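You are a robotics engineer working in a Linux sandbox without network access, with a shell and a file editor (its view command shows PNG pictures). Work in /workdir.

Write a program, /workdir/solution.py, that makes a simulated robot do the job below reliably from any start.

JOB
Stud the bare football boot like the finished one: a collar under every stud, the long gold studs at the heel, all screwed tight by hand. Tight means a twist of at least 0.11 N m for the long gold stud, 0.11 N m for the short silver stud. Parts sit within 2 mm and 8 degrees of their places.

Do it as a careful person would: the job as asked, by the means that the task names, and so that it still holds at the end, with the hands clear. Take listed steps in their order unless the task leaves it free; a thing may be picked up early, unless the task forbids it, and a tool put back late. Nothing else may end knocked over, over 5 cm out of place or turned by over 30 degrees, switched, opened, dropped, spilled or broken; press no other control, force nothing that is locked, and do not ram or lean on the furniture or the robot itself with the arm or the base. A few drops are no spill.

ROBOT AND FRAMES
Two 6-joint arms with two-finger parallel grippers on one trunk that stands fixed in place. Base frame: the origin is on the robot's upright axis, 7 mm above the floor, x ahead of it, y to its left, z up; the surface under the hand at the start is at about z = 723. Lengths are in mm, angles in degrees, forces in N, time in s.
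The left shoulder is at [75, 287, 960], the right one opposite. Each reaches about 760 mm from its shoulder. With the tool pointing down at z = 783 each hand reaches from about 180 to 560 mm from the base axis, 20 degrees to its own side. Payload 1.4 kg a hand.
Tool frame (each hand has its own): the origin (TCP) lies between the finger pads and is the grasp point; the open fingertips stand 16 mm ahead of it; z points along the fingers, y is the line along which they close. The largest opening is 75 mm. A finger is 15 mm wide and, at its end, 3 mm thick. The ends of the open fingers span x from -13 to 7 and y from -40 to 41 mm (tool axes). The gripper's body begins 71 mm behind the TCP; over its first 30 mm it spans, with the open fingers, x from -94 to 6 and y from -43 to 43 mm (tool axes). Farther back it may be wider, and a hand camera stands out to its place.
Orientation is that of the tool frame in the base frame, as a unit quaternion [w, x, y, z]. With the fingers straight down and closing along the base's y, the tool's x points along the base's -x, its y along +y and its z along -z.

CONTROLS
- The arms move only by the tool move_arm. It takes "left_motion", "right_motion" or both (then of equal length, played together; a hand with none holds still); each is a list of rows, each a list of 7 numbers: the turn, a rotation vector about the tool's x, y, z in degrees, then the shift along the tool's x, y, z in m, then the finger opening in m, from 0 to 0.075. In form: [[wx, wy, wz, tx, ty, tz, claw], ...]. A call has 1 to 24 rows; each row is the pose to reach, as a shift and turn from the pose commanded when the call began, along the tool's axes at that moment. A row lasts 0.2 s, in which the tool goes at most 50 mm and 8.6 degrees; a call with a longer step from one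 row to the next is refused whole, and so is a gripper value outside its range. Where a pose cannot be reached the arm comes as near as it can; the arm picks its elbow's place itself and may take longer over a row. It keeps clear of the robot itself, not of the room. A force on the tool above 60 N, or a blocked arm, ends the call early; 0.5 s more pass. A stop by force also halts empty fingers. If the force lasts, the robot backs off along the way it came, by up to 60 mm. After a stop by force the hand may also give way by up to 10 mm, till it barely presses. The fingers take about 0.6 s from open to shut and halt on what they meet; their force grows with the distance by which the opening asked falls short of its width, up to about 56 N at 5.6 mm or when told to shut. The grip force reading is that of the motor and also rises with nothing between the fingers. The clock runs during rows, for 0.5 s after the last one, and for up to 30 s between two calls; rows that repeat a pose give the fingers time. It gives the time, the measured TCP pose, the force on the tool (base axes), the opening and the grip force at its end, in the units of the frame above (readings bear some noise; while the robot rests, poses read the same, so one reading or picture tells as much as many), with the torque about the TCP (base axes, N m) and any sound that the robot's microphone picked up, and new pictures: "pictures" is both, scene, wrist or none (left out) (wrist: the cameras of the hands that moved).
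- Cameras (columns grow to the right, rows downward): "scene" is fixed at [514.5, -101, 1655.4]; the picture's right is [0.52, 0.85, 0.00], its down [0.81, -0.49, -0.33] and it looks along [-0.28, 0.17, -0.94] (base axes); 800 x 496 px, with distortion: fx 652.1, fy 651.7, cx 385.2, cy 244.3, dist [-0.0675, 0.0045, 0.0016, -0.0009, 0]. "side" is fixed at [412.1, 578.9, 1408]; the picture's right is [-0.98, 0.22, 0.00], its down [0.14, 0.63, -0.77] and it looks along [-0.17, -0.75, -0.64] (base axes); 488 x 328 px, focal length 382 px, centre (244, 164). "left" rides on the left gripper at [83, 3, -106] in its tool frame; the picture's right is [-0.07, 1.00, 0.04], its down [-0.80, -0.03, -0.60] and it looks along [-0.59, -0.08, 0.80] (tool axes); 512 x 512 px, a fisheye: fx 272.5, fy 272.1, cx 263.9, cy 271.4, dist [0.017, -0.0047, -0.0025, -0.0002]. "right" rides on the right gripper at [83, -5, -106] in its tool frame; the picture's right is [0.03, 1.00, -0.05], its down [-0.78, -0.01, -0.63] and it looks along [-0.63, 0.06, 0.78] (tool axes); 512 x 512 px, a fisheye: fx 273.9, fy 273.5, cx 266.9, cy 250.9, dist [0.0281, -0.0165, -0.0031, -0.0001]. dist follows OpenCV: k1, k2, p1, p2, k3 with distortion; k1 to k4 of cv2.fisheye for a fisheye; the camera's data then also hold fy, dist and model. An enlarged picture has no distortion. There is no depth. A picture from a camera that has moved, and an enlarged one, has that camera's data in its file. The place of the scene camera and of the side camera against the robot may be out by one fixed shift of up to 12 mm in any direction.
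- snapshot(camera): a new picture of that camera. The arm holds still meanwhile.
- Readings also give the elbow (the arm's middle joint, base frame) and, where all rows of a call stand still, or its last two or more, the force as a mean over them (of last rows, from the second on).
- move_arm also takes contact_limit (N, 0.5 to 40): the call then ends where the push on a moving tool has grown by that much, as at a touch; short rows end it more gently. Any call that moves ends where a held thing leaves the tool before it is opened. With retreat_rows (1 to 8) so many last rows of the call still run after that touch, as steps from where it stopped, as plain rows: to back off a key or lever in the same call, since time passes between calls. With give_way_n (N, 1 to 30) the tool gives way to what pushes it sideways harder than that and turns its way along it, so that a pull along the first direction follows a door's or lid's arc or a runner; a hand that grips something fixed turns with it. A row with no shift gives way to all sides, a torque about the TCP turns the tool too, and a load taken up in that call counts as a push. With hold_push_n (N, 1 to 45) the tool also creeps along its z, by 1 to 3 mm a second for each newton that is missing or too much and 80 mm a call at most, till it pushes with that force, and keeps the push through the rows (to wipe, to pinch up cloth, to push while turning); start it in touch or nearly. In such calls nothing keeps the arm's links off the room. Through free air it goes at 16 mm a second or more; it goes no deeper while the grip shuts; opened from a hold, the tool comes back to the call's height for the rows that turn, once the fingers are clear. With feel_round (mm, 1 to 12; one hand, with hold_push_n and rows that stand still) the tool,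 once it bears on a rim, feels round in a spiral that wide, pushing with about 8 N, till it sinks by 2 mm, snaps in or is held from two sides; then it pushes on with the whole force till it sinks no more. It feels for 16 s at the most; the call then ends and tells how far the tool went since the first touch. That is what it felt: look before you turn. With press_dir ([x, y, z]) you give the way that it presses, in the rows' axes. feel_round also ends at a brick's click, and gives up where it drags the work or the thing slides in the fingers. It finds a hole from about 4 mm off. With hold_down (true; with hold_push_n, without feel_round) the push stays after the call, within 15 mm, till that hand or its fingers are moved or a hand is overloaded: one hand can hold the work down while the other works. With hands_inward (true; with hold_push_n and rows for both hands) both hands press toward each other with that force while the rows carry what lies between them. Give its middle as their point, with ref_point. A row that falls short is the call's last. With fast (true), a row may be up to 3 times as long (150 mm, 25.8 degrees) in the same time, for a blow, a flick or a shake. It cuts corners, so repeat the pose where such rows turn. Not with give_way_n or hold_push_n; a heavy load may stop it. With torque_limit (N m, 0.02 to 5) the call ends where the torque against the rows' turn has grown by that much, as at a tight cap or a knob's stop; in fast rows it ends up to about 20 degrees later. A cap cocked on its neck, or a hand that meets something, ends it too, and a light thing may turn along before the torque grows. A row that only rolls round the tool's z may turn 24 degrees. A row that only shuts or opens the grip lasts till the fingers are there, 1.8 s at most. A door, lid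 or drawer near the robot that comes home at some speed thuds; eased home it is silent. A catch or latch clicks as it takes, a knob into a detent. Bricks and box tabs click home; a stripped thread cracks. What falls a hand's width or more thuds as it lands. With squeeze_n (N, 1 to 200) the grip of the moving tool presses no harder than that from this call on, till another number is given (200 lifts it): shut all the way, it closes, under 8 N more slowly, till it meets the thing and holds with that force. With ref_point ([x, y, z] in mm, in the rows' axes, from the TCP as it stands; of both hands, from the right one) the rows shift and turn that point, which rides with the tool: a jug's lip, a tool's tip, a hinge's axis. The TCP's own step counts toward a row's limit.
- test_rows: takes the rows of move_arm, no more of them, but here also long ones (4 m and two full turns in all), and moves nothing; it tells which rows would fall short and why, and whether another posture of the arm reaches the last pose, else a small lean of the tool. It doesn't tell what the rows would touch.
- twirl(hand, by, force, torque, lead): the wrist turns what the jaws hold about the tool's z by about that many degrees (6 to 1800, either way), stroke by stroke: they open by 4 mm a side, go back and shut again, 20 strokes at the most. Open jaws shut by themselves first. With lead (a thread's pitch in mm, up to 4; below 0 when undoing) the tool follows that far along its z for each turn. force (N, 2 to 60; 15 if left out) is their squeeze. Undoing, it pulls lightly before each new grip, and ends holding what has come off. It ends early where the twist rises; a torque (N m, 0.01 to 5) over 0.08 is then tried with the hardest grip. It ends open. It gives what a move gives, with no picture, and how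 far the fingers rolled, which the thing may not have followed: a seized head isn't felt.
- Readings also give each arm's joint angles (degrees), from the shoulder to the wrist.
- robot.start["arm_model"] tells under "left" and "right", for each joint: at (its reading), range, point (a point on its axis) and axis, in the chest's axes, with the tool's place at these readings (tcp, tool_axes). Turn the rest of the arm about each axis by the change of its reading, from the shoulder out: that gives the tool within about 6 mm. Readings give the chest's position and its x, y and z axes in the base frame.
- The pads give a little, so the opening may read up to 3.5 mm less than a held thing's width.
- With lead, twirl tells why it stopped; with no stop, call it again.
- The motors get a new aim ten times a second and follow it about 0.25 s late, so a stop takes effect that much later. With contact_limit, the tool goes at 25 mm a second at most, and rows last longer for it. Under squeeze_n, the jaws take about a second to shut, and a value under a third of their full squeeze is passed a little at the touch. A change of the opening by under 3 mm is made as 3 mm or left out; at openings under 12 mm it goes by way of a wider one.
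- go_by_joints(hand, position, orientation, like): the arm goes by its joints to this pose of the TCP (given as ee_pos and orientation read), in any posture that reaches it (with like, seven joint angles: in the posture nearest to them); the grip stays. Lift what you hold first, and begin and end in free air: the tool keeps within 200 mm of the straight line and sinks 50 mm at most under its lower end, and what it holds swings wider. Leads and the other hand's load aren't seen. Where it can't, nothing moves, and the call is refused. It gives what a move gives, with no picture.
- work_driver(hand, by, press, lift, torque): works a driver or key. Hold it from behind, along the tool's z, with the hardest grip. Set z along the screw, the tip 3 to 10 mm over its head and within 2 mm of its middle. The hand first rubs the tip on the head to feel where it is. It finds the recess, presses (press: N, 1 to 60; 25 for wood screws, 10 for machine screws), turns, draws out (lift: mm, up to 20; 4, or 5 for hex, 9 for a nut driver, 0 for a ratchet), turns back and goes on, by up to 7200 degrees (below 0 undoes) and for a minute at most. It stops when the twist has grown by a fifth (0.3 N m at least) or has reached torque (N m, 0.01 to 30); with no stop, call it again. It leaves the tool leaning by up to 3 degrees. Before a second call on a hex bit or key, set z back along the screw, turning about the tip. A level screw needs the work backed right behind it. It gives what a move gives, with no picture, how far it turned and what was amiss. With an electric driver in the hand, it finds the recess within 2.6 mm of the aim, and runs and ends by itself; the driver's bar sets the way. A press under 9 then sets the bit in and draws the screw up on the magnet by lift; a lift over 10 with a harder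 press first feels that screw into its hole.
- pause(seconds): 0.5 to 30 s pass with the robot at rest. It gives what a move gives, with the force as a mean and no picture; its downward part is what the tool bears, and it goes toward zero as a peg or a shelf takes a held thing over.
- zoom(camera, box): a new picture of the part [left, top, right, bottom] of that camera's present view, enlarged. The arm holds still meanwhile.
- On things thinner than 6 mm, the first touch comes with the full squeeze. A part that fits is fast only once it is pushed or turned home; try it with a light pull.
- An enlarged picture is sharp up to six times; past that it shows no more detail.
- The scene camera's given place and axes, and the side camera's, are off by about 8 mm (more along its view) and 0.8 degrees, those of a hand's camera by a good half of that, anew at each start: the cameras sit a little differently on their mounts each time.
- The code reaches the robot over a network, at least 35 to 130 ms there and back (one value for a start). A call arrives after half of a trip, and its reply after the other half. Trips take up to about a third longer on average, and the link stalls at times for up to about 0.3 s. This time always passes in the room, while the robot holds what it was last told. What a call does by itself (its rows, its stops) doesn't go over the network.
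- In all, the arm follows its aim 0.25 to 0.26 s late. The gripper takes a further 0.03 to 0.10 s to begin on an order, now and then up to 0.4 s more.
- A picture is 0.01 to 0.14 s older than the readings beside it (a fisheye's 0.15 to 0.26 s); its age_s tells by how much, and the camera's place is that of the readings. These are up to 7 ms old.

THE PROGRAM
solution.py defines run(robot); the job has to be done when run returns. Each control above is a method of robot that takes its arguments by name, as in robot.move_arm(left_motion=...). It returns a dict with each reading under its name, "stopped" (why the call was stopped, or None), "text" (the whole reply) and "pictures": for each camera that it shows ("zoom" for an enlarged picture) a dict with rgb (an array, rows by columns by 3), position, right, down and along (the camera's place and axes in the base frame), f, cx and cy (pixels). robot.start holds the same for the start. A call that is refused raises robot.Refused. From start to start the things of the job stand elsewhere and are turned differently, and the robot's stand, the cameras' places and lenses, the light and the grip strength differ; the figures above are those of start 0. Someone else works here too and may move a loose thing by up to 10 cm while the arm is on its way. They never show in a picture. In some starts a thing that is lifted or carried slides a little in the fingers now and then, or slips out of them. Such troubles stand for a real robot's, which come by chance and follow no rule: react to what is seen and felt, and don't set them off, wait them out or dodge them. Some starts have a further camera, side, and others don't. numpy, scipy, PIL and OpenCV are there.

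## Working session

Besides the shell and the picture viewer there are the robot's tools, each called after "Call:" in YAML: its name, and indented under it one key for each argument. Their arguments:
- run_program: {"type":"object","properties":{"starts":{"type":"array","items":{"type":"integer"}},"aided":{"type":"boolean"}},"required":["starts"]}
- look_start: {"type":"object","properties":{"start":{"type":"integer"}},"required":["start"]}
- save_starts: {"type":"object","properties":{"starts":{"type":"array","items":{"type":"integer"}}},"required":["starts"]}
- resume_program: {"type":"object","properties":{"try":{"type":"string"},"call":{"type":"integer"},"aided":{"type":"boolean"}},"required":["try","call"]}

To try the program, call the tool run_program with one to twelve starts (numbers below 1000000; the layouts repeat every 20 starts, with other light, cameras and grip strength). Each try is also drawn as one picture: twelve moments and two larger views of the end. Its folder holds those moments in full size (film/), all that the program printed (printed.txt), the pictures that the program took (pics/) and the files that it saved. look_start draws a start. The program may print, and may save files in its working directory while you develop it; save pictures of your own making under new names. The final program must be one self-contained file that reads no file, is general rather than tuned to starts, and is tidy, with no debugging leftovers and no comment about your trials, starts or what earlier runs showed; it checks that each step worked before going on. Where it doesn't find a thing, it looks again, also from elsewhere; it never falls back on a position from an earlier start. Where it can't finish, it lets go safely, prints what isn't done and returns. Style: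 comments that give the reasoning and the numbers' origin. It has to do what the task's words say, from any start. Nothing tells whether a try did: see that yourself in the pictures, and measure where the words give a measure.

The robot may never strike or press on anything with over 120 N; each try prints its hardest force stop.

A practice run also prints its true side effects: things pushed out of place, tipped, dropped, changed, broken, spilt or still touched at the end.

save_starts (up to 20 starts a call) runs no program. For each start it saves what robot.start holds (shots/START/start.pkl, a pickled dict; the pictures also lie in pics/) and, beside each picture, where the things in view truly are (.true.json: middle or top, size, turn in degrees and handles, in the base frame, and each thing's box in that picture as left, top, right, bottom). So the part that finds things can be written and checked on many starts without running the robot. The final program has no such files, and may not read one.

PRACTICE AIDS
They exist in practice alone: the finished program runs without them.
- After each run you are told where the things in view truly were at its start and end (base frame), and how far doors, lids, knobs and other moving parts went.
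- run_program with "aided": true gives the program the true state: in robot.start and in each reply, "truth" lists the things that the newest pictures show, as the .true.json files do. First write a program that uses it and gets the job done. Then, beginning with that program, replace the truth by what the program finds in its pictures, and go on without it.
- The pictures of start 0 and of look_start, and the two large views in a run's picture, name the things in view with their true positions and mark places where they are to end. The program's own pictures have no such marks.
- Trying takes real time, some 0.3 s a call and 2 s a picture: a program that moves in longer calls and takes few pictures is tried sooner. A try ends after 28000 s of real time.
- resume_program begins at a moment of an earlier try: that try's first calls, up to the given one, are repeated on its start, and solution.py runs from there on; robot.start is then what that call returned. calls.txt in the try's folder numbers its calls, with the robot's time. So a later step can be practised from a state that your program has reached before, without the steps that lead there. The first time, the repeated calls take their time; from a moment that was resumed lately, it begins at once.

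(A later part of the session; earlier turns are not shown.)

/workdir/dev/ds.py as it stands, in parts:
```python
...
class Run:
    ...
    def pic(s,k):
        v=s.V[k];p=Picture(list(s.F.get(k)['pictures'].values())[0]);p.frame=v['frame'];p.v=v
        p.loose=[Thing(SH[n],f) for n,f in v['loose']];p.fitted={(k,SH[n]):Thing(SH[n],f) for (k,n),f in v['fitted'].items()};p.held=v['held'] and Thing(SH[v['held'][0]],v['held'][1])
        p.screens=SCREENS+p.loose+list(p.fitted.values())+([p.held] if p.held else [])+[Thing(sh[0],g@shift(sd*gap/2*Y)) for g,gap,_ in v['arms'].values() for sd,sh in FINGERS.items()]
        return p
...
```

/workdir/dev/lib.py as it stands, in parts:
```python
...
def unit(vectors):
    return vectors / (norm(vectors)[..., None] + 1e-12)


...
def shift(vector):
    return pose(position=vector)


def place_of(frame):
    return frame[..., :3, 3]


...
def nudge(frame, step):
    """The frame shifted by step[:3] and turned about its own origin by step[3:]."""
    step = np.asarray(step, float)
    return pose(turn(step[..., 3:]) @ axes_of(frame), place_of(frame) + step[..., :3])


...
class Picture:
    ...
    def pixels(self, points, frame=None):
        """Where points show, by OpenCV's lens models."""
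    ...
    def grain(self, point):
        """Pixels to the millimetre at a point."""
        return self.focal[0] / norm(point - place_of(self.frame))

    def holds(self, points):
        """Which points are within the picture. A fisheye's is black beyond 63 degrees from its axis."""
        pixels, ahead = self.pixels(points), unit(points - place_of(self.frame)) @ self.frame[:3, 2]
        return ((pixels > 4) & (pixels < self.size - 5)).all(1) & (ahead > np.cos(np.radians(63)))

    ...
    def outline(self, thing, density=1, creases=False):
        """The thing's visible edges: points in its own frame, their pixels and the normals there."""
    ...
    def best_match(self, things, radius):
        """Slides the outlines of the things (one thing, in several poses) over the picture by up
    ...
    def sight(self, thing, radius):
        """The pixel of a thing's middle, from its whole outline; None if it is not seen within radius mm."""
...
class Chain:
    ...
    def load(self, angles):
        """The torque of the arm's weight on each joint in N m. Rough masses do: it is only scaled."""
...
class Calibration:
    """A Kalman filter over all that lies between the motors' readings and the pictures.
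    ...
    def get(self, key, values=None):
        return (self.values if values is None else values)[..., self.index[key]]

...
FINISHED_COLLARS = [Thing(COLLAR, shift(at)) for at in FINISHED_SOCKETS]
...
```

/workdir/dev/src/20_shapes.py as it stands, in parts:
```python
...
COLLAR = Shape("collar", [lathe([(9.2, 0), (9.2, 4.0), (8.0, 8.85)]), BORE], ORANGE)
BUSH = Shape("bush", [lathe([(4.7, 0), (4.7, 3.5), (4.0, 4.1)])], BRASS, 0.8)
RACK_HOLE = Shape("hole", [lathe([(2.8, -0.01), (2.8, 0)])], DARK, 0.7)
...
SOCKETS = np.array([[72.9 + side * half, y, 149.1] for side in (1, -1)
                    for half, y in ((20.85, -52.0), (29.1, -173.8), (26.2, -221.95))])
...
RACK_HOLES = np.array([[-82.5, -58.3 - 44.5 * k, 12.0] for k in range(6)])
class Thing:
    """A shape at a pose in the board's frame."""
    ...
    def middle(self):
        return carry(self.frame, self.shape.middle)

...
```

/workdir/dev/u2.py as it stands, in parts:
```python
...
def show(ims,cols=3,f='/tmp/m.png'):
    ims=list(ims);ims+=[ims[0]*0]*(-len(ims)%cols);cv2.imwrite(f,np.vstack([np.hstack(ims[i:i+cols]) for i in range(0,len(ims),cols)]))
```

View /tmp/m.png

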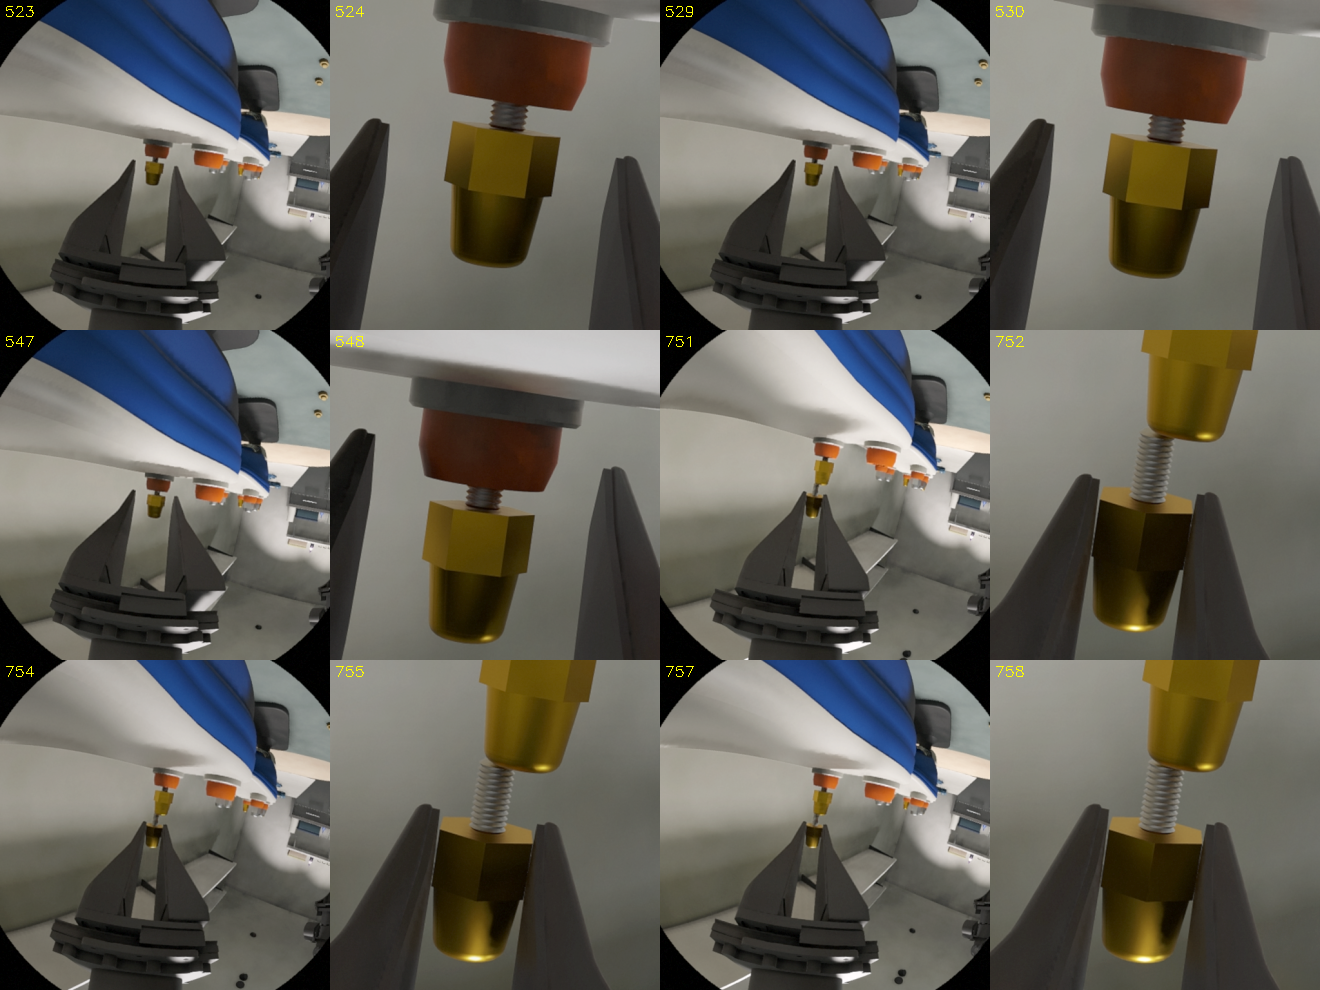

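```bash
cd /workdir && cat dev/jl.py; cat dev/jogs.py; dev/py dev/jl.py 038_start86 552 567 | cut -c1-175
```

```text
# joint log: aims and results of calls a..b
from replay import *
d='/workdir/runs/'+sys.argv[1];a,b=int(sys.argv[2]),int(sys.argv[3])
g={};exec(compile(open(d+'/solution.py').read(),'sol','exec'),g);F=Fake(d,b);A=g['Arm'];old=A.send;g['print']=lambda *a:None;oj=A.jog;st=[None]
def send(s,aims):
    q=s.angles;gr=s.grip;old(s,aims)
    if F.k>=a: print(F.k,len(F.log[F.k][1][s.hand+'_motion']),'q',q.round(0) if F.k==a else '','aim',np.array(aims)[0]-q,'last',np.array(aims)[-1]-q,'moved',s.angles-q,step_between(gr,s.grip)[:3].round(1),F.log[F.k][2]['time'])
A.send=send
try: g['run'](F)
except End: pass
# dev/py dev/jogs.py RUN -> jogs.pkl: every jog and follow of a run
from replay import *
from multiprocessing import Pool
def one(n):
    d='/workdir/runs/'+n
    if os.path.exists(d+'/jogs.pkl'): return
    g={};exec(compile(open(d+'/solution.py').read(),'sol','exec'),g);F=Fake(d);A=g['Arm'];jog=A.jog;J=[];g['print']=lambda *a:None
    def hook(s,step):
        b,k,f=s.angles,s.kick.copy(),s.friction.copy();jog(s,step);J.append((F.k,s.hand,b,step,s.angles-b,k,f))
    A.jog=hook
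    try: g['run'](F)
    except Exception as e: print(repr(e)[:60])
    pickle.dump(J,open(d+'/jogs.pkl','wb'))
if __name__=='__main__': Pool(2).map(one,sys.argv[1:],1)
552 2 q [ 22.  63.  38.  24.  56. -24.] aim [ 0.02 -0.03  1.61  0.07 -0.14  0.01] last [ 0.02 -0.03 -0.23  0.07 -0.14  0.01] moved [ 0.    0.02  0.26  0.    0.   -0.02] [-0.7 
553 2 q  aim [ 0.02  3.3  -0.36  3.05 -0.14 -1.67] last [ 0.02  0.06 -0.36  0.29 -0.14 -0.15] moved [-0.07  0.36 -0.02  0.6   0.   -0.4 ] [-1.6 -1.4 -5.8] 759.1
554 2 q  aim [ 0.02 -0.03 -3.38  0.07 -0.14  3.35] last [ 0.02 -0.03 -0.54  0.07 -0.14  0.46] moved [ 0.   -0.09  0.06 -0.05  0.    0.98] [-0.6  0.5  0.7] 760.2
555 2 q  aim [ 0.02 -0.03 -3.54  0.07 -0.14 -1.2 ] last [ 0.02 -0.03 -0.51  0.07 -0.14 -0.05] moved [ 0.    0.02 -0.88  0.06 -0.   -0.38] [2.5 0.3 5.8] 761.2
556 2 q  aim [ 0.02 -0.03  2.08  0.07 -0.14  1.98] last [ 0.02 -0.03 -0.1   0.07 -0.14  0.13] moved [ 0.    0.1  -0.02  0.48  0.    0.46] [-1.8 -0.1 -2.4] 762.2
557 2 q  aim [ 0.02 -0.03  1.66  0.07 -0.14 -1.83] last [ 0.02 -0.03 -0.28  0.07 -0.14 -0.26] moved [ 0.   -0.   -0.58  0.    0.   -0.46] [1.9 0.1 4.1] 763.2
558 2 q  aim [ 0.02 -0.03  2.32  0.07 -0.14  0.01] last [ 0.02 -0.03 -0.18  0.07 -0.14  0.01] moved [0.   0.   0.16 0.   0.02 0.  ] [-0.4 -0.1 -1.1] 764.2
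559 2 q  aim [ 0.02  3.21 -0.36  2.16 -0.14  0.01] last [ 0.02  0.07 -0.36  0.15 -0.14  0.01] moved [ 0.    0.58 -1.23  1.12  0.    0.  ] [-0.5 -0.1 -1.4] 765.2
560 2 q  aim [ 0.02 -0.03  2.51  0.07 -0.14  0.01] last [ 0.02 -0.03 -0.17  0.07 -0.14  0.01] moved [ 0.    0.   -0.41  0.11  0.    0.  ] [0.8 0.2 2.6] 766.2
561 2 q  aim [ 0.02 -0.03  2.82  0.07 -0.14  0.01] last [ 0.02 -0.03 -0.16  0.07 -0.14  0.01] moved [ 0.   -0.06  0.35 -0.01  0.   -0.  ] [-0.9 -0.2 -1.8] 767.2
562 2 q  aim [ 0.02  3.04 -0.36  0.07 -0.14  1.93] last [ 0.02  0.09 -0.36  0.07 -0.14  0.16] moved [ 0.    0.11  0.01  0.   -0.02  0.27] [-0.3  0.2 -1.3] 768.2
563 2 q  aim [ 0.02 -0.03  2.71  0.07 -0.14 -1.58] last [ 0.02 -0.03 -0.2   0.07 -0.14 -0.18] moved [ 0.    0.03  0.13  0.01 -0.01 -0.26] [-0.3 -0.2 -1.3] 769.2
564 2 q  aim [ 0.02 -0.03  2.53  0.07 -0.14 -1.14] last [ 0.02 -0.03 -0.29  0.07 -0.14 -0.05] moved [ 0.    0.    1.06 -0.2   0.   -0.02] [-2.4 -0.6 -7. ] 770.2
565 2 q  aim [ 0.02 -0.03 -3.18  0.07 -0.14  0.01] last [ 0.02 -0.03 -0.47  0.07 -0.14  0.01] moved [ 0.   -0.02 -2.01  0.4   0.    0.  ] [ 4.3  1.  13.3] 771.2
566 3 q  aim [ 0.02 -3.46 -0.36 -2.72 -1.44 -1.6 ] last [ 0.02 -0.16 -0.36 -0.18 -0.21 -0.13] moved [ 0.   -0.62  0.23 -0.69 -0.08 -0.28] [1.8 0.5 7.3] 772.5
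```

```bash
cd /workdir && ps aux | grep python | head; ls runs/*/jogs.pkl runs/*/views.pkl; cat dev/mkds.py; cat dev/rec.py
```

```text
agent    13796  0.0  0.0   4320  2580 ?        S    19:46   0:00 grep python
runs/018_start20/views.pkl
runs/018_start21/views.pkl
runs/018_start22/views.pkl
runs/018_start23/jogs.pkl
runs/018_start23/views.pkl
runs/018_start24/views.pkl
runs/018_start25/views.pkl
runs/018_start26/views.pkl
runs/018_start27/views.pkl
runs/018_start28/views.pkl
runs/018_start29/views.pkl
runs/018_start30/views.pkl
runs/018_start31/views.pkl
runs/019_start32/jogs.pkl
runs/019_start32/views.pkl
runs/019_start34/jogs.pkl
runs/019_start34/views.pkl
runs/019_start35/jogs.pkl
runs/019_start35/views.pkl
runs/019_start37/views.pkl
runs/020_start32/views.pkl
runs/020_start34/views.pkl
runs/020_start35/views.pkl
runs/023_start34/views.pkl
runs/024_start40/jogs.pkl
runs/024_start41/jogs.pkl
runs/024_start42/jogs.pkl
runs/024_start42/views.pkl
runs/024_start43/jogs.pkl
runs/024_start44/jogs.pkl
runs/024_start44/views.pkl
runs/024_start45/jogs.pkl
runs/024_start45/views.pkl
runs/024_start52/jogs.pkl
runs/024_start52/views.pkl
runs/024_start54/jogs.pkl
runs/024_start54/views.pkl
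runs/025_start46/jogs.pkl
runs/025_start46/views.pkl
runs/025_start47/views.pkl
runs/025_start48/views.pkl
runs/025_start49/views.pkl
runs/025_start51/views.pkl
runs/025_start52/jogs.pkl
runs/025_start55/views.pkl
runs/036_start56/views.pkl
runs/036_start57/views.pkl
runs/036_start58/views.pkl
runs/036_start59/views.pkl
runs/036_start60/views.pkl
runs/036_start63/views.pkl
runs/036_start66/views.pkl
runs/036_start67/views.pkl
runs/036_start69/views.pkl
runs/036_start71/views.pkl
runs/036_start72/views.pkl
runs/036_start73/views.pkl
runs/038_start58/views.pkl
runs/038_start66/views.pkl
runs/038_start69/views.pkl
runs/038_start81/views.pkl
runs/038_start82/views.pkl
runs/038_start86/views.pkl
runs/038_start93/views.pkl
# replays runs and stores, per picture, the camera frame and the bench state -> views.pkl
from replay import *
from multiprocessing import Pool
def one(d):
    if os.path.exists(d+'/views.pkl'): return
    g={};exec(compile(open(d+'/solution.py').read(),'sol','exec'),g);V={};F=Fake(d);old=g['Bench'].picture
    T=lambda t:t and (t.shape.name,t.frame)
    def picture(b,name,point=None,radius=0):
        p=old(b,name,point,radius)
        if V: l=V[max(V)];l['frame']=l.pop('p').frame
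        V[F.k]=dict(p=p,name=name,point=point,before=p.frame,loose=[T(t) for t in b.loose],fitted={(int(k[0]),k[1].name):t.frame for k,t in b.fitted.items()},held=T(b.carried) if b.held else None,
                    arms={h:(a.grip,a.gap,a.angles) for h,a in b.arms.items()},values=b.calibration.values.copy(),working=b.working and b.working.hand)
        return p
    g['Bench'].picture=picture;g['print']=lambda *a:None
    try: g['run'](F)
    except Exception as e: print(d,repr(e)[:80])
    l=V[max(V)];l['frame']=l.pop('p').frame
    pickle.dump(V,open(d+'/views.pkl','wb'));print(d,len(V),F.k,len(F.log),flush=True)
if __name__=='__main__': Pool(2).map(one,sys.argv[1:],1)
import pickle, traceback
np.set_printoptions(precision=2,suppress=True,linewidth=170)
class Rec:
    def __init__(s,r): s.r=r;s.start=r.start;s.Refused=r.Refused;s.log=[];s.n=0;s.keep('start',{},r.start)
    def keep(s,name,kw,o):
        d=dict(o);d['pictures']={k:{a:b for a,b in p.items() if a!='rgb'} for k,p in (o.get('pictures') or {}).items()}
        s.log.append((name,kw,d,s.n));s.n+=bool(d['pictures'])
    def __getattr__(s,name):
        def f(**kw):
            try: o=getattr(s.r,name)(**kw)
            except s.Refused as e: s.log.append((name,kw,str(e),s.n));raise
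            s.keep(name,kw,o);return o
        return f
    def save(s):
        if not vars(s.r).get('fake',0): pickle.dump(s.log,open('log.pkl','wb'));open('trace.txt','w').write('\n'.join(TRACE)+'\n')
TRACE=[];TW=[];MAXSET=7
def LIMIT(n):
    if n>=MAXSET: raise RuntimeError('too many setbacks')
def P(*a):
    t='[%d] '%(len(REC.log)-1)+' '.join('%.2f'%x if isinstance(x,(float,np.floating)) else str(x) for x in a);TRACE.append(t)
    if vars(REC.r).get('fake',0)>1: print(t)
def run(robot):
    global REC
    REC=Rec(robot)
    try: main(REC)
    except Exception:
        if vars(robot).get('fake',0): raise
        e=traceback.format_exc();print(e[-40:] if 'too many' in e else e[-600:])
    finally: REC.save()
```

```bash
cd /workdir && cat dev/ds.py; cat dev/src/30_pictures.py; sed -n 1,200p dev/u2.py | grep -n "def " 
```

```text
from replay import *
from multiprocessing import Pool
SH={s.name:s for s in (COLLAR,GOLD,SILVER)}
class Run:
    def __init__(s,name):
        s.d='/workdir/runs/'+name;s.V=pickle.load(open(s.d+'/views.pkl','rb'));s.F=Fake(s.d)
        s.T=[(int(l.split(']')[0][1:]),l.split()[1:]) for l in open(s.d+'/trace.txt') if l[0]=='[']
    def calls(s,word): return [(k,w) for k,w in s.T if w[0]==word]
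    def pic(s,k):
        v=s.V[k];p=Picture(list(s.F.get(k)['pictures'].values())[0]);p.frame=v['frame'];p.v=v
        p.loose=[Thing(SH[n],f) for n,f in v['loose']];p.fitted={(k,SH[n]):Thing(SH[n],f) for (k,n),f in v['fitted'].items()};p.held=v['held'] and Thing(SH[v['held'][0]],v['held'][1])
        p.screens=SCREENS+p.loose+list(p.fitted.values())+([p.held] if p.held else [])+[Thing(sh[0],g@shift(sd*gap/2*Y)) for g,gap,_ in v['arms'].values() for sd,sh in FINGERS.items()]
        return p
def runs(pat='0*'): return [f.split('/')[-2] for f in sorted(glob.glob(f'/workdir/runs/{pat}/views.pkl'))]
# ---------------------------------------------------------------------------------------------
# Pictures: finding the model's edges in them
# ---------------------------------------------------------------------------------------------


class Picture:
    """A picture with its lens. Whoever takes it sets its frame (the camera in the board's frame)
    and its screens (things that may hide others)."""

    def __init__(self, data):
        self.rgb = cv2.GaussianBlur(np.float32(data["rgb"]), (0, 0), 0.7)
        self.size = np.array(self.rgb.shape[1::-1])
        self.focal = np.array([data["f"], data.get("fy", data["f"])])
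        self.centre = np.array([data["cx"], data["cy"]]) - 0.5  # the data count from a pixel's corner
        self.model, self.dist = data.get("model"), np.array(data.get("dist", np.zeros(5)), float)
        axes = np.array([data["right"], data["down"], data["along"]]).T
        self.reported = pose(turn(turn_of(axes)), data["position"])
        self.frame, self.screens = self.reported, []

    def pixels(self, points, frame=None):
        """Where points show, by OpenCV's lens models."""
        local = carry(inverse(self.frame if frame is None else frame), points)
        flat, depth, k = local[..., :2], local[..., 2:], self.dist
        if self.model == "fisheye":
            angle = np.arctan2(norm(flat)[..., None], depth)
            flat = unit(flat) * angle * np.polyval([k[3], k[2], k[1], k[0], 1], angle ** 2)
        else:
            flat = flat / np.maximum(depth, 1)
            square = (flat ** 2).sum(-1, keepdims=True)
            radial = np.polyval([k[4], k[1], k[0], 1], square)
            flat = flat * (radial + 2 * (flat @ k[[3, 2]])[..., None]) + square * k[[3, 2]]
        return flat * self.focal + self.centre

    def rays(self, pixels):
        """The directions in which pixels look."""
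        matrix = np.diag([*self.focal, 1])
        matrix[:2, 2] = self.centre
        undistort = cv2.fisheye.undistortPoints if self.model == "fisheye" else cv2.undistortPoints
        flat = undistort(np.array(pixels, float).reshape(-1, 1, 2), matrix, self.dist)[:, 0]
        return unit(np.c_[flat, np.ones(len(flat))]) @ axes_of(self.frame).T

    def grain(self, point):
        """Pixels to the millimetre at a point."""
        return self.focal[0] / norm(point - place_of(self.frame))

    def holds(self, points):
        """Which points are within the picture. A fisheye's is black beyond 63 degrees from its axis."""
        pixels, ahead = self.pixels(points), unit(points - place_of(self.frame)) @ self.frame[:3, 2]
        return ((pixels > 4) & (pixels < self.size - 5)).all(1) & (ahead > np.cos(np.radians(63)))

    def shows(self, points, owner=None):
        """Which points are in view. Their owner is not hidden by its own earlier likeness."""
        shown, eye = self.holds(points), place_of(self.frame)
        rays = unit(points - eye)
        for screen in self.screens:
            way = screen.middle - eye
            itself = owner and owner.shape is screen.shape and norm(owner.middle - screen.middle) < 11
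            if way @ way - (rays @ way).max() ** 2 < screen.shape.radius ** 2 and not itself:
                back = inverse(screen.frame)
                for solid in screen.shape.solids:
                    shown &= ~solid.hides(carry(back, eye), carry(back, points), 0.5)
        return shown

    def colours(self, pixels):
        flat = np.float32(pixels).reshape(-1, pixels.shape[-2], 2)
        found = cv2.remap(self.rgb, flat, None, cv2.INTER_LINEAR, borderMode=cv2.BORDER_REPLICATE)
        return found.reshape(pixels.shape[:-1] + (3,))

    def outline(self, thing, density=1, creases=False):
        """The thing's visible edges: points in its own frame, their pixels and the normals there."""
        shape, eye = thing.shape, carry(inverse(thing.frame), place_of(self.frame))
        creases = creases or shape.tone is None
        edges = [solid.edges(eye, shape.spacing / density, creases) for solid in shape.solids]
        points, across = map(np.vstack, zip(*edges))
        keep = self.shows(carry(thing.frame, points), thing)
        # In its own tone, a thing shows no edge against another part of itself.
        beyond = points if creases else points + 2 * shape.radius * unit(points - eye)
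        for solid in shape.solids:
            keep &= ~solid.hides(eye, beyond, -0.05)
        points, across = points[keep], across[keep]
        pixels = self.pixels(carry(thing.frame, points))
        along = self.pixels(carry(thing.frame, points + 0.01 * np.cross(across, unit(points - eye)))) - pixels
        return points, pixels, unit(np.c_[-along[:, 1], along[:, 0]])

    def edge_offsets(self, pixels, normals, reach, tone):
        """How far along each normal the best edge lies, to a fraction of a pixel; NaN for none."""
        steps = np.arange(-reach - 2, reach + 2.01, 0.25)
        profile = self.colours(pixels[:, None] + normals[:, None] * steps[:, None])
        fall, steps = profile[:, :-8] - profile[:, 8:], steps[4:-4]
        fall = norm(fall) if tone is None else fall @ tone
        peak = (fall / (1 + (steps / reach) ** 2)).argmax(1)
        height = fall[np.arange(len(peak)), peak]
        weight = np.maximum(fall - 0.6 * height[:, None], 1e-9) * (np.abs(steps - steps[peak, None]) < 2.5)
        found = (height > 4) & (np.abs(steps[peak]) < reach + 0.5)  # grain makes steps of 3 grey levels
        return np.where(found, weight @ steps / weight.sum(1), np.nan)

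    def best_match(self, things, radius):
        """Slides the outlines of the things (one thing, in several poses) over the picture by up
        to radius mm. Gives the share of the best outline that lies on edges, its thing and its shift."""
        outlines = [(thing, *self.outline(thing)[1:]) for thing in things]
        outlines = [outline for outline in outlines if len(outline[1]) >= 10]
        if not outlines:
            return 0.0, things[0], np.zeros(2)
        pixels, tone = np.vstack([outline[1] for outline in outlines]), things[0].shape.tone
        zoom = min(2.0, 48 / np.ptp(pixels, axis=0).max())  # coarse enough to forgive a pose 5 degrees out
        span = int(radius * self.grain(things[0].middle) * zoom) + 1
        corner = np.floor(pixels.min(0) - (span + 3) / zoom)
        size = (pixels.max(0) + (span + 3) / zoom - corner).astype(int) + 2
        patch = cv2.warpAffine(self.rgb, np.c_[np.eye(2), -corner], tuple(size), borderMode=cv2.BORDER_REPLICATE)
        patch = cv2.GaussianBlur(cv2.resize(patch, None, fx=zoom, fy=zoom, interpolation=cv2.INTER_AREA), (0, 0), 0.6)
        down, right = np.gradient(patch if tone is None else (patch @ tone)[..., None], axis=(0, 1))
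        strength = np.hypot(norm(down), norm(right))
        scale = cv2.dilate(strength, np.ones((3, 3))) + 2
        maps = []
        for cos, sin, _ in about(Z, np.arange(16) * 22.5) @ X:
            fall = -cos * right - sin * down
            agreement = (norm(fall) if tone is None else fall[..., 0]) - norm(cos * down - sin * right)
            maps.append(np.maximum(agreement, 0) / scale)
        windows = np.lib.stride_tricks.sliding_window_view(np.float32(maps), (2 * span + 1,) * 2, axis=(1, 2))
        best = (0.0, things[0], np.zeros(2))
        for thing, pixels, normals in outlines:
            columns, rows = np.rint((pixels - corner + 0.5) * zoom - 0.5 - span).astype(int).T
            ways = np.rint(np.degrees(np.arctan2(normals[:, 1], normals[:, 0])) / 22.5).astype(int) % 16
            scores = windows[ways, rows, columns].mean(0)
            if scores.max() > best[0]:
                row, column = np.unravel_index(scores.argmax(), scores.shape)
                best = (float(scores.max()), thing, (np.array([column, row]) - span) / zoom)
        return best

    def evidence(self, thing):
        """For how many mm of the thing's outline the picture has an edge of the same direction,
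        beyond the third that chance gives in a busy place."""
        _, pixels, normals = self.outline(thing, 3, creases=True)
        if not len(pixels):
            return 0.0
        step = max(1.0, 0.25 * self.grain(thing.middle))
        across, along = step * normals, step * normals @ [[0, 1], [-1, 0]]

        def change(at, way):
            return norm(self.colours(at + way) - self.colours(at - way))

        beside = (change(pixels + 2.5 * across, across) + change(pixels - 2.5 * across, across)) / 2
        found = change(pixels, across) > 2.5 + np.maximum(2 * change(pixels, along), beside)
        return (found - 0.3).sum() * thing.shape.spacing / 3

    def sight(self, thing, radius):
        """The pixel of a thing's middle, from its whole outline; None if it is not seen within radius mm."""
        _, pixels, normals = self.outline(thing)
        if len(pixels) < 15 or np.ptp(pixels, axis=0).min() < 2.5:
            return None
        moved = self.best_match([thing], radius)[2]
        reach = max(1.5, np.ptp(pixels, axis=0).max() / 30)
        offsets = self.edge_offsets(pixels + moved, normals, reach, thing.shape.tone)
        found = np.isfinite(offsets)
        if found.mean() < 0.6:
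            return None
        slopes = np.c_[normals, np.ones(len(normals))][found] * 6 / reach  # a shift, and a swelling by blur
        offsets = offsets[found] * 6 / reach
        fit, spread = refine(lambda rows: rows @ slopes.T - offsets, np.zeros(3),
                             np.diag([4, 4, 0.1]) * reach ** 2, rounds=2)
        if (np.abs(slopes @ fit - offsets) < 2.5).sum() < 0.6 * len(pixels) or np.trace(spread) > (reach / 6) ** 2:
            return None
        return self.pixels(thing.middle) + moved + fit[:2]

    def distance(self, collar, pixel):
        """How far off an upright collar is, by its width, if its middle shows at that pixel; None if a side is hidden."""
        points, pixels, normals = self.outline(collar, 4)
        way, middle = collar.middle - place_of(self.frame), self.pixels(collar.middle)
        across = unit(self.pixels(collar.middle + unit(np.cross(Z, way))) - middle)
        offsets = self.edge_offsets(pixels + pixel - middle, normals, max(1.5, 0.45 * self.grain(collar.middle)), None)
        outward = (pixels - middle) @ across
        flanks = np.isfinite(offsets) & (points[:, 2] > 0.3) & (points[:, 2] < COLLAR.top - 0.3)
        sides = [flanks & (sign * normals @ across > 0.9) & (sign * outward > 0.8 * np.abs(outward).max()) for sign in (1, -1)]
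        if min(side.sum() for side in sides) < 8:
            return None
        width = outward[sides[0]].mean() - outward[sides[1]].mean()
        return norm(way) * width / (width + sum(np.median(offsets[side]) for side in sides))

    def slid(self, thing, moved, plane):
        """The thing shifted within a plane (given by its normal) so that its image moves so far."""
        eye, ray = place_of(self.frame), self.rays(self.pixels(thing.middle) + moved)[0]
        goal = eye + ray * ((thing.middle - eye) @ plane) / (ray @ plane)
        return Thing(thing.shape, shift(goal - thing.middle) @ thing.frame)

    def orange_spots(self, redness):
        """The middles of the patches that have so many times as much red as green."""
        red, green, blue = np.moveaxis(self.rgb, 2, 0)
        mask = (red + 5 > redness * (green + 5)) & (red > 1.27 * redness * blue) & (red > 45)
        mask = cv2.morphologyEx(np.uint8(mask), cv2.MORPH_CLOSE, np.ones((3, 3)))
        _, _, stats, middles = cv2.connectedComponentsWithStats(mask)
        return middles[1:][stats[1:, cv2.CC_STAT_AREA] > 12]

    def corner_spots(self, grain):
        """The pixels round which edges run in all directions, the strongest first: not the straight
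        edges of board and rack, but any small thing."""
        down, right = np.gradient(cv2.GaussianBlur(np.sqrt(self.rgb), (0, 0), 0.5 * grain) * grain, axis=(0, 1))
        xx, xy, yy = (cv2.GaussianBlur((a * b).sum(2), (0, 0), 4.5 * grain)
                      for a, b in ((right, right), (right, down), (down, down)))
        weakest = (xx + yy) / 2 - np.hypot((xx - yy) / 2, xy)
        peaks = weakest == cv2.dilate(weakest, np.ones((2 * int(7 * grain) + 1,) * 2))
        rows, columns = np.nonzero(peaks & (weakest > 0.05))  # silver on the grey board gives 0.1 and more
        return np.c_[columns, rows][np.argsort(-weakest[rows, columns])]

    def fit(self, thing, doubt, axes=np.eye(3)):
        """The thing with its outline pulled onto the picture's edges. The doubt holds the standard
        deviations of its pose, as a shift along and a turn about the axes."""
        values, pivot = np.zeros(6), pose(axes, thing.waist)

        def frames(rows):
            return pivot @ nudge(pose(), rows) @ inverse(pivot) @ thing.frame

        for reach in np.array([0.8, 0.45, 0.25, 0.2]) * self.grain(thing.middle):
            points, pixels, normals = self.outline(Thing(thing.shape, frames(values)), 3)
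            if len(points) < 15:
                break
            offsets = self.edge_offsets(pixels, normals, max(1.2, reach), thing.shape.tone)
            found = np.isfinite(offsets)
            if found.sum() < 15:
                break

            def misfit(rows):
                across = ((self.pixels(carry(frames(rows), points)) - pixels) * normals).sum(-1)
                return (across - offsets)[:, found] / max(0.4, reach / 3)

            values = refine(misfit, np.zeros(6), np.diag(np.square(doubt, dtype=float)), values, rounds=2)[0]
        return Thing(thing.shape, frames(values))


4:def data(f):
6:def start(s): return pickle.load(open(f'/workdir/shots/{s}/start.pkl','rb'))
7:def truth(s):
12:def board(s):
16:def draw(p,things,half=None,size=512,centre=None):
22:def show(ims,cols=3,f='/tmp/m.png'):
```

```bash
cd /workdir && cat > dev/fb.py <<'E'
# false bearings: show what each mark was matched to
from ds import *
def marks(p):
    c=Calibration.__new__(Calibration);bt=nudge(shift(SOCKETS.mean(0)),p.v['values'][7:10]@np.eye(6)[[0,1,5]])@shift(-SOCKETS.mean(0))
    return FINISHED_COLLARS+[Thing(RACK_HOLE,shift(a)) for a in RACK_HOLES]+[t for t in p.loose if t.shape is COLLAR]+[Thing(BUSH,bt@shift(a)) for a in SOCKETS]+[t for t in p.fitted.values() if t.shape is COLLAR]
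if __name__=='__main__':
  ims=[]
  for a in sys.argv[1:]:
    n,k=a.split(':');k=int(k);R=Run(n);p=R.pic(k);p.frame=p.v['before'];c=p.pixels(place_of(p.v['arms'][p.v['name']][0]));h=75;z=640/(2*h)
    im=cv2.warpAffine(np.uint8(p.rgb)[:,:,::-1].copy(),np.array([[z,0,-(c[0]-h)*z],[0,z,-(c[1]-h)*z]]),(640,640),flags=cv2.INTER_CUBIC)
    for m in marks(p):
        if not p.holds(m.middle[None])[0]: continue
        px=p.outline(m)[1]
        if len(px)<15: continue
        r=[p.sight(m,r) for r in (4,6,9)]
        print(k,m.shape.name,m.middle.round(),len(px),[x if x is None else ((x-p.pixels(m.middle))/p.grain(m.middle)).round(1) for x in r],[round(p.best_match([m],r)[0],2) for r in (4,6,9)],'elev',round(np.degrees(unit(place_of(p.frame)-m.middle)[2])))
        for q in px: cv2.circle(im,tuple(np.int32((q-c+h)*z)),1,(0,255,0),-1)
        if r[2] is not None:
            for q in px+r[2]-p.pixels(m.middle): cv2.circle(im,tuple(np.int32((q-c+h)*z)),1,(255,0,255),-1)
    ims.append(im)
  show(ims,2)
E
dev/py dev/fb.py 038_start86:547 038_start93:859; sed -n 1,128p dev/src/20_shapes.py | grep -n "COLLAR\|BUSH\|tone\|SOCKETS"
```

```text
547 collar [ 94. 253. 154.] 33 [array([ 4.5, -5. ]), array([ 4.5, -5. ]), array([ 4.5, -5. ])] [0.35, 0.35, 0.35] elev -1
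547 collar [102. 131. 154.] 16 [array([ 4. , -4.7]), array([ 4.2, -4.7]), array([ 4.2, -4.7])] [0.46, 0.47, 0.47] elev -1
547 collar [ 52. 253. 154.] 21 [array([ 1.5, -4.1]), array([ 1.5, -4.1]), array([ 1.5, -4.1])] [0.52, 0.52, 0.52] elev -1
547 collar [ 44. 131. 154.] 27 [array([ 4.5, -4. ]), array([ 4.5, -4. ]), array([ 4.5, -4. ])] [0.61, 0.62, 0.62] elev -1
547 collar [ 47.  83. 154.] 35 [array([ 3.9, -4.4]), array([ 4.6, -4.3]), array([ 4.6, -4.3])] [0.39, 0.44, 0.44] elev -1
547 collar [ 93. -51. 153.] 41 [array([ 3. , -4.7]), array([ 3. , -4.7]), array([ 3. , -4.7])] [0.54, 0.57, 0.59] elev -2
547 collar [ 52. -51. 153.] 43 [array([ 3.3, -4.1]), array([ 3.3, -4.1]), array([ 3.3, -4.1])] [0.64, 0.64, 0.64] elev -2
859 collar [ 94. 253. 154.] 25 [array([ 5.8, -5.2]), array([ 5.8, -5.2]), array([ 5.8, -5.2])] [0.54, 0.54, 0.54] elev 1
859 collar [102. 131. 154.] 19 [array([ 4.3, -6.3]), array([ 3.3, -5.8]), array([ 3.3, -5.8])] [0.27, 0.31, 0.31] elev 1
859 collar [ 99.  83. 154.] 18 [array([ 6.3, -4.1]), array([ 7. , -4.5]), array([ 7. , -4.5])] [0.45, 0.51, 0.51] elev 1
859 collar [ 93. -49. 153.] 26 [array([ 2.8, -4.1]), array([ 2.8, -4.1]), array([ 2.8, -4.1])] [0.53, 0.53, 0.53] elev 2
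859 collar [ 102. -171.  153.] 29 [array([ 2.9, -4.4]), array([ 2.9, -4.4]), array([ 2.9, -4.4])] [0.59, 0.6, 0.59] elev 3
859 collar [  99. -219.  153.] 35 [array([ 2.5, -4.7]), array([ 2.5, -4.8]), array([ 2.5, -4.8])] [0.6, 0.7, 0.66] elev 4
859 collar [ 52. -49. 153.] 18 [None, None, None] [0.33, 0.33, 0.5] elev 2
859 collar [  44. -171.  153.] 17 [None, None, None] [0.44, 0.43, 0.44] elev 3
859 collar [  47. -219.  153.] 35 [None, None, None] [0.54, 0.56, 0.55] elev 5
55:    """Solids that make one thing. Its tone weighs red, green and blue so that it stands out
58:    def __init__(self, name, solids, tone=None, spacing=1.5):
59:        self.name, self.solids, self.tone, self.spacing = name, solids, tone, spacing
90:COLLAR = Shape("collar", [lathe([(9.2, 0), (9.2, 4.0), (8.0, 8.85)]), BORE], ORANGE)
91:BUSH = Shape("bush", [lathe([(4.7, 0), (4.7, 3.5), (4.0, 4.1)])], BRASS, 0.8)
96:SOCKETS = np.array([[72.9 + side * half, y, 149.1] for side in (1, -1)
99:FINISHED_SOCKETS = SOCKETS + 305.0 * Y
```

View /tmp/m.png

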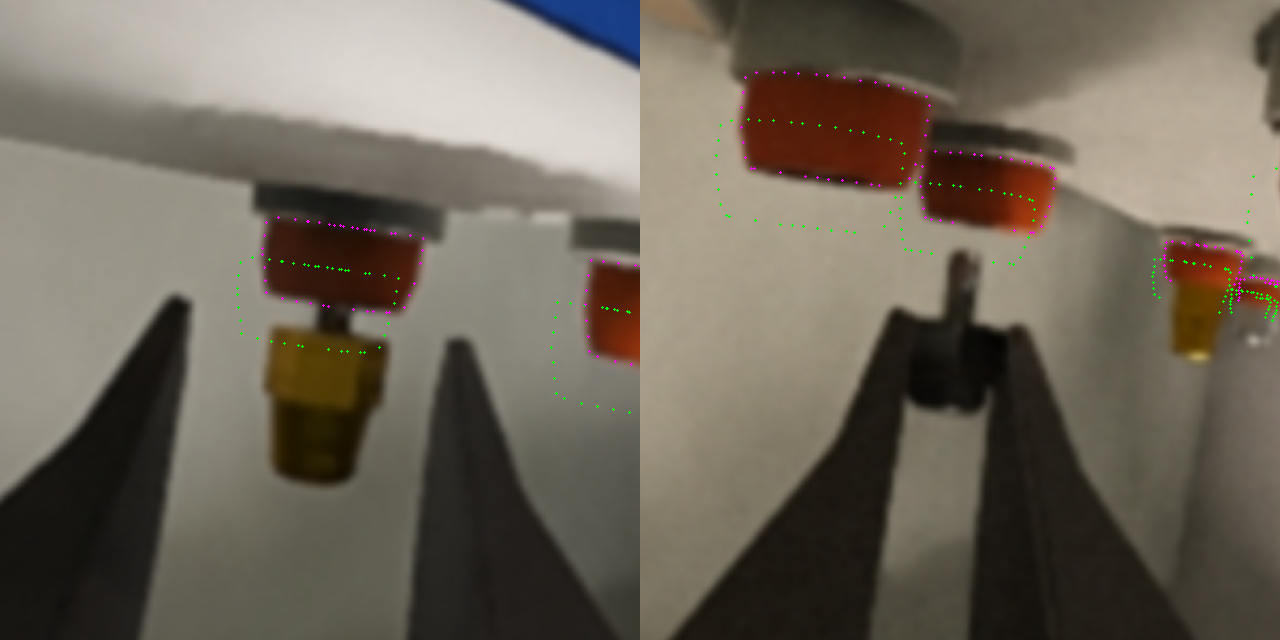

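```bash
cd /workdir && cat > /tmp/a.py <<'E'
import pickle,numpy as np
for n,ks in (('038_start86',range(544,551)),('038_start93',range(856,863))):
    L=pickle.load(open(f'/workdir/runs/{n}/log.pkl','rb'))
    for k in ks:
        name,kw,o,_=L[k];print(k,name,o.get('time'),o.get('right_ee_pos'),o.get('right_joint angles'),o.get('left_joint angles'),[p.get('age_s') for p in o['pictures'].values()],[np.round(p.get('position'),1) for p in o['pictures'].values()])
print(L[859][2].keys(),L[859][2]['text'],L[858][2]['text'])
E
python3 /tmp/a.py
```

```text
544 move_arm 748.8 [644.1, 23.1, 915.2] [35.0, 62.1, 0.0, 42.1, 21.5, 119.3, 16.8] [-50.3, -28.2, 0.0, 109.8, 68.6, 90.3, -0.3] [] []
545 move_arm 749.8 [642.6, 21.6, 913.2] [34.9, 62.2, 0.0, 42.0, 22.3, 119.3, 17.0] [-50.3, -28.2, 0.0, 109.8, 68.6, 90.3, -0.3] [] []
546 move_arm 753.0 [647.7, 13.9, 909.6] [21.6, 63.2, 0.0, 41.3, 22.5, 57.2, -23.7] [-50.3, -28.2, 0.0, 109.8, 68.6, 90.3, -0.3] [] []
547 snapshot None None None None [0.211] [array([ 586.6, -106. ,  892.7])]
548 zoom None None None None [0.218] [array([ 586.8, -105.8,  892.8])]
549 move_arm 754.3 [645.8, 14.4, 907.7] [21.7, 63.2, 0.0, 41.5, 22.6, 56.9, -23.7] [-50.3, -28.2, 0.0, 109.8, 68.6, 90.3, -0.3] [] []
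550 move_arm 756.1 [644.3, 15.6, 912.5] [21.7, 63.3, 0.0, 40.3, 24.0, 56.2, -23.7] [-50.3, -28.2, 0.0, 109.8, 68.6, 90.3, -0.3] [] []
856 move_arm 1100.7 [640.5, -131.7, 920.8] [6.4, 55.5, 0.0, 49.6, 36.0, 42.1, -43.7] [-50.3, -28.5, 0.0, 110.2, 67.6, 90.1, 0.4] [] []
857 move_arm 1101.6 [640.5, -131.3, 920.6] [6.4, 55.6, 0.0, 49.6, 36.0, 42.2, -43.7] [-50.3, -28.5, 0.0, 110.2, 67.6, 90.1, 0.4] [] []
858 move_arm 1102.7 [639.6, -131.0, 918.6] [6.4, 55.5, 0.0, 50.2, 35.5, 42.1, -43.0] [-50.3, -28.5, 0.0, 110.2, 67.6, 90.1, 0.4] [] []
859 snapshot None None None None [0.239] [array([ 601.3, -258.1,  905.5])]
860 zoom None None None None [0.236] [array([ 601.3, -258.2,  905.4])]
861 move_arm 1104.0 [639.8, -132.1, 914.5] [6.4, 55.6, 0.0, 50.8, 34.9, 42.5, -43.0] [-50.3, -28.5, 0.0, 110.2, 67.6, 90.1, 0.4] [] []
862 move_arm 1105.0 [639.6, -132.6, 914.5] [6.3, 55.2, 0.0, 51.7, 34.2, 42.6, -42.7] [-50.3, -28.5, 0.0, 110.2, 67.6, 90.1, 0.4] [] []
dict_keys(['stopped', 'text', 'taken', 'truth', 'pictures']) taken time: 1102.7
left_ee_pos: [195.8, 463.4, 1057.5]
left_orientation: [0.239, -0.413, 0.872, 0.112]
left_contact_force: [-0.6, -0.9, -0.3]
left_moment: [-0.04, -0.04, 0.03]
left_grip_width: 75.0
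left_grip_force: 0.0
left_joint angles: [-50.3, -28.5, 0.0, 110.2, 67.6, 90.1, 0.4]
left_elbow: [-7.9, 218.0, 1192.0]
right_ee_pos: [639.6, -131.0, 918.6]
right_orientation: [0.408, -0.483, 0.727, 0.268]
right_contact_force: [3.2, 0.7, 0.7]
right_moment: [0.05, 0.04, 0.0]
right_grip_width: 12.2
right_grip_force: 21.6
right_joint angles: [6.4, 55.5, 0.0, 50.2, 35.5, 42.1, -43.0]
right_elbow: [296.0, -273.0, 1108.9]
right joints allow a turn about the tool's z of: [160.0, -70.0]
chest position: [0.1, -0.0, 960.0]
chest axes: [[1.0, 0.0, 0.0], [0.0, 1.0, 0.0], [0.0, 0.0, 1.0]]
```

```bash
cd /workdir && dev/py dev/jl.py 038_start93 849 880 | sed -E 's/ +/ /g; s/\[ /[/g; s/ \]/]/g; s/([ [-])0\./\1./g' | cut -c1-175
```

```text
849 2 q [6. 56. 49. 37. 42. -44.] aim [-.02 3.14 -.66 .14 -2.4 2.29] last [-.02 .22 -.66 .14 -.26 .21] moved [-.01 .05 . . -.42 .22] [-.7 1.1 .2] 1095.5
852 2 q aim [-.02 -3.09 -.66 .14 2.61 .01] last [-.02 .07 -.66 .14 .11 .01] moved [. -.48 .66 -.19 .54 .] [-.8 -1.5 -.2] 1096.8
853 2 q aim [-.02 .16 -2.43 -1.94 -.11 .01] last [-.02 .16 -.73 .01 -.11 .01] moved [. -.07 .31 -.39 . .] [.2 . -.7] 1097.8
854 2 q aim [-.02 .16 -3.04 .14 -.11 .01] last [-.02 .16 -.82 .14 -.11 .01] moved [. .04 -.15 . . .] [.5 . .6] 1098.8
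855 2 q aim [-.02 .16 -2.91 .14 -.11 .01] last [-.02 .16 -.75 .14 -.11 .01] moved [. . -. . . .] [. . -.] 1099.7
856 2 q aim [-.02 .16 -3.1 .14 -.11 .01] last [-.02 .16 -.75 .14 -.11 .01] moved [. . . . . .] [. . .] 1100.7
857 2 q aim [-.02 .16 -3.29 .14 -.11 .01] last [-.02 .16 -.75 .14 -.11 .01] moved [. . -. . .05 .01] [.1 -.1 -.1] 1101.6
858 2 q aim [-.02 .16 -3.71 .14 -.11 2.58] last [-.02 .16 -.81 .14 -.11 .29] moved [. -.02 .57 -.5 . .69] [-1. .3 -2.7] 1102.7
861 2 q aim [-.02 .16 -.66 1.57 1.87 .01] last [-.02 .16 -.66 .29 . .01] moved [. .02 .61 -.58 .31 .01] [-.5 -.8 -4.5] 1104.0
862 2 q aim [-.02 -3.31 -.66 .14 -.11 2.93] last [-.02 -.05 -.66 .14 -.11 .4] moved [. -.36 .87 -.73 .09 .28] [-1.1 -.1 -1.5] 1105.0
863 2 q aim [-.02 -3.63 -.66 .14 -.11 1.8] last [-.02 -.13 -.66 .14 -.11 .06] moved [. -.03 . -.01 .12 .01] [.2 -.3 .1] 1105.9
864 2 q aim [-.02 -3.77 -.66 .14 -1.92 .01] last [-.02 -.11 -.66 .14 -.2 .01] moved [. -.03 .04 -.07 . .01] [.1 . .2] 1106.9
865 2 q aim [-.02 -3.94 -.66 .14 -2.25 .01] last [-.02 -.09 -.66 .14 -.21 .01] moved [. -.85 1.88 -1.69 . -.04] [-1. -. -1.2] 1107.8
866 2 q aim [-.02 .16 -2.85 .14 -.11 .01] last [-.02 .16 -.8 .14 -.11 .01] moved [. -.25 .62 -.71 . -.01] [.2 -. -.3] 1108.8
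867 2 q aim [-.02 -3.57 -.66 .14 -2.65 .01] last [-.02 -.05 -.66 .14 -.23 .01] moved [. -.79 1.81 -1.7 . .05] [-.6 . -.7] 1109.8
868 2 q aim [-.02 .16 -3.16 .14 -.11 .01] last [-.02 .16 -.81 .14 -.11 .01] moved [. . . -.11 . .] [.4 -. .2] 1110.7
869 2 q aim [-.02 -3.49 -.66 .14 -2.96 .01] last [-.02 -.09 -.66 .14 -.22 .01] moved [. -.02 .11 -.07 . .01] [-.2 -. -.4] 1111.7
872 8 q aim [-.02 -1.74 -.66 .14 -.11 .01] last [-.02 -.93 -.66 .14 -.11 .01] moved [. -.06 -.02 .03 . .] [.1 . .7] 1114.2
875 8 q aim [-.02 -1.74 -.66 .14 -.11 .01] last [-.02 -.93 -.66 .14 -.11 .01] moved [. -.07 .07 -.07 . .] [. . .4] 1116.8
878 8 q aim [-.02 -1.74 -.66 .14 -.11 .01] last [-.02 -.93 -.66 .14 -.11 .01] moved [. -.09 .21 -.19 . .] [-.1 -. -.1] 1119.3
```

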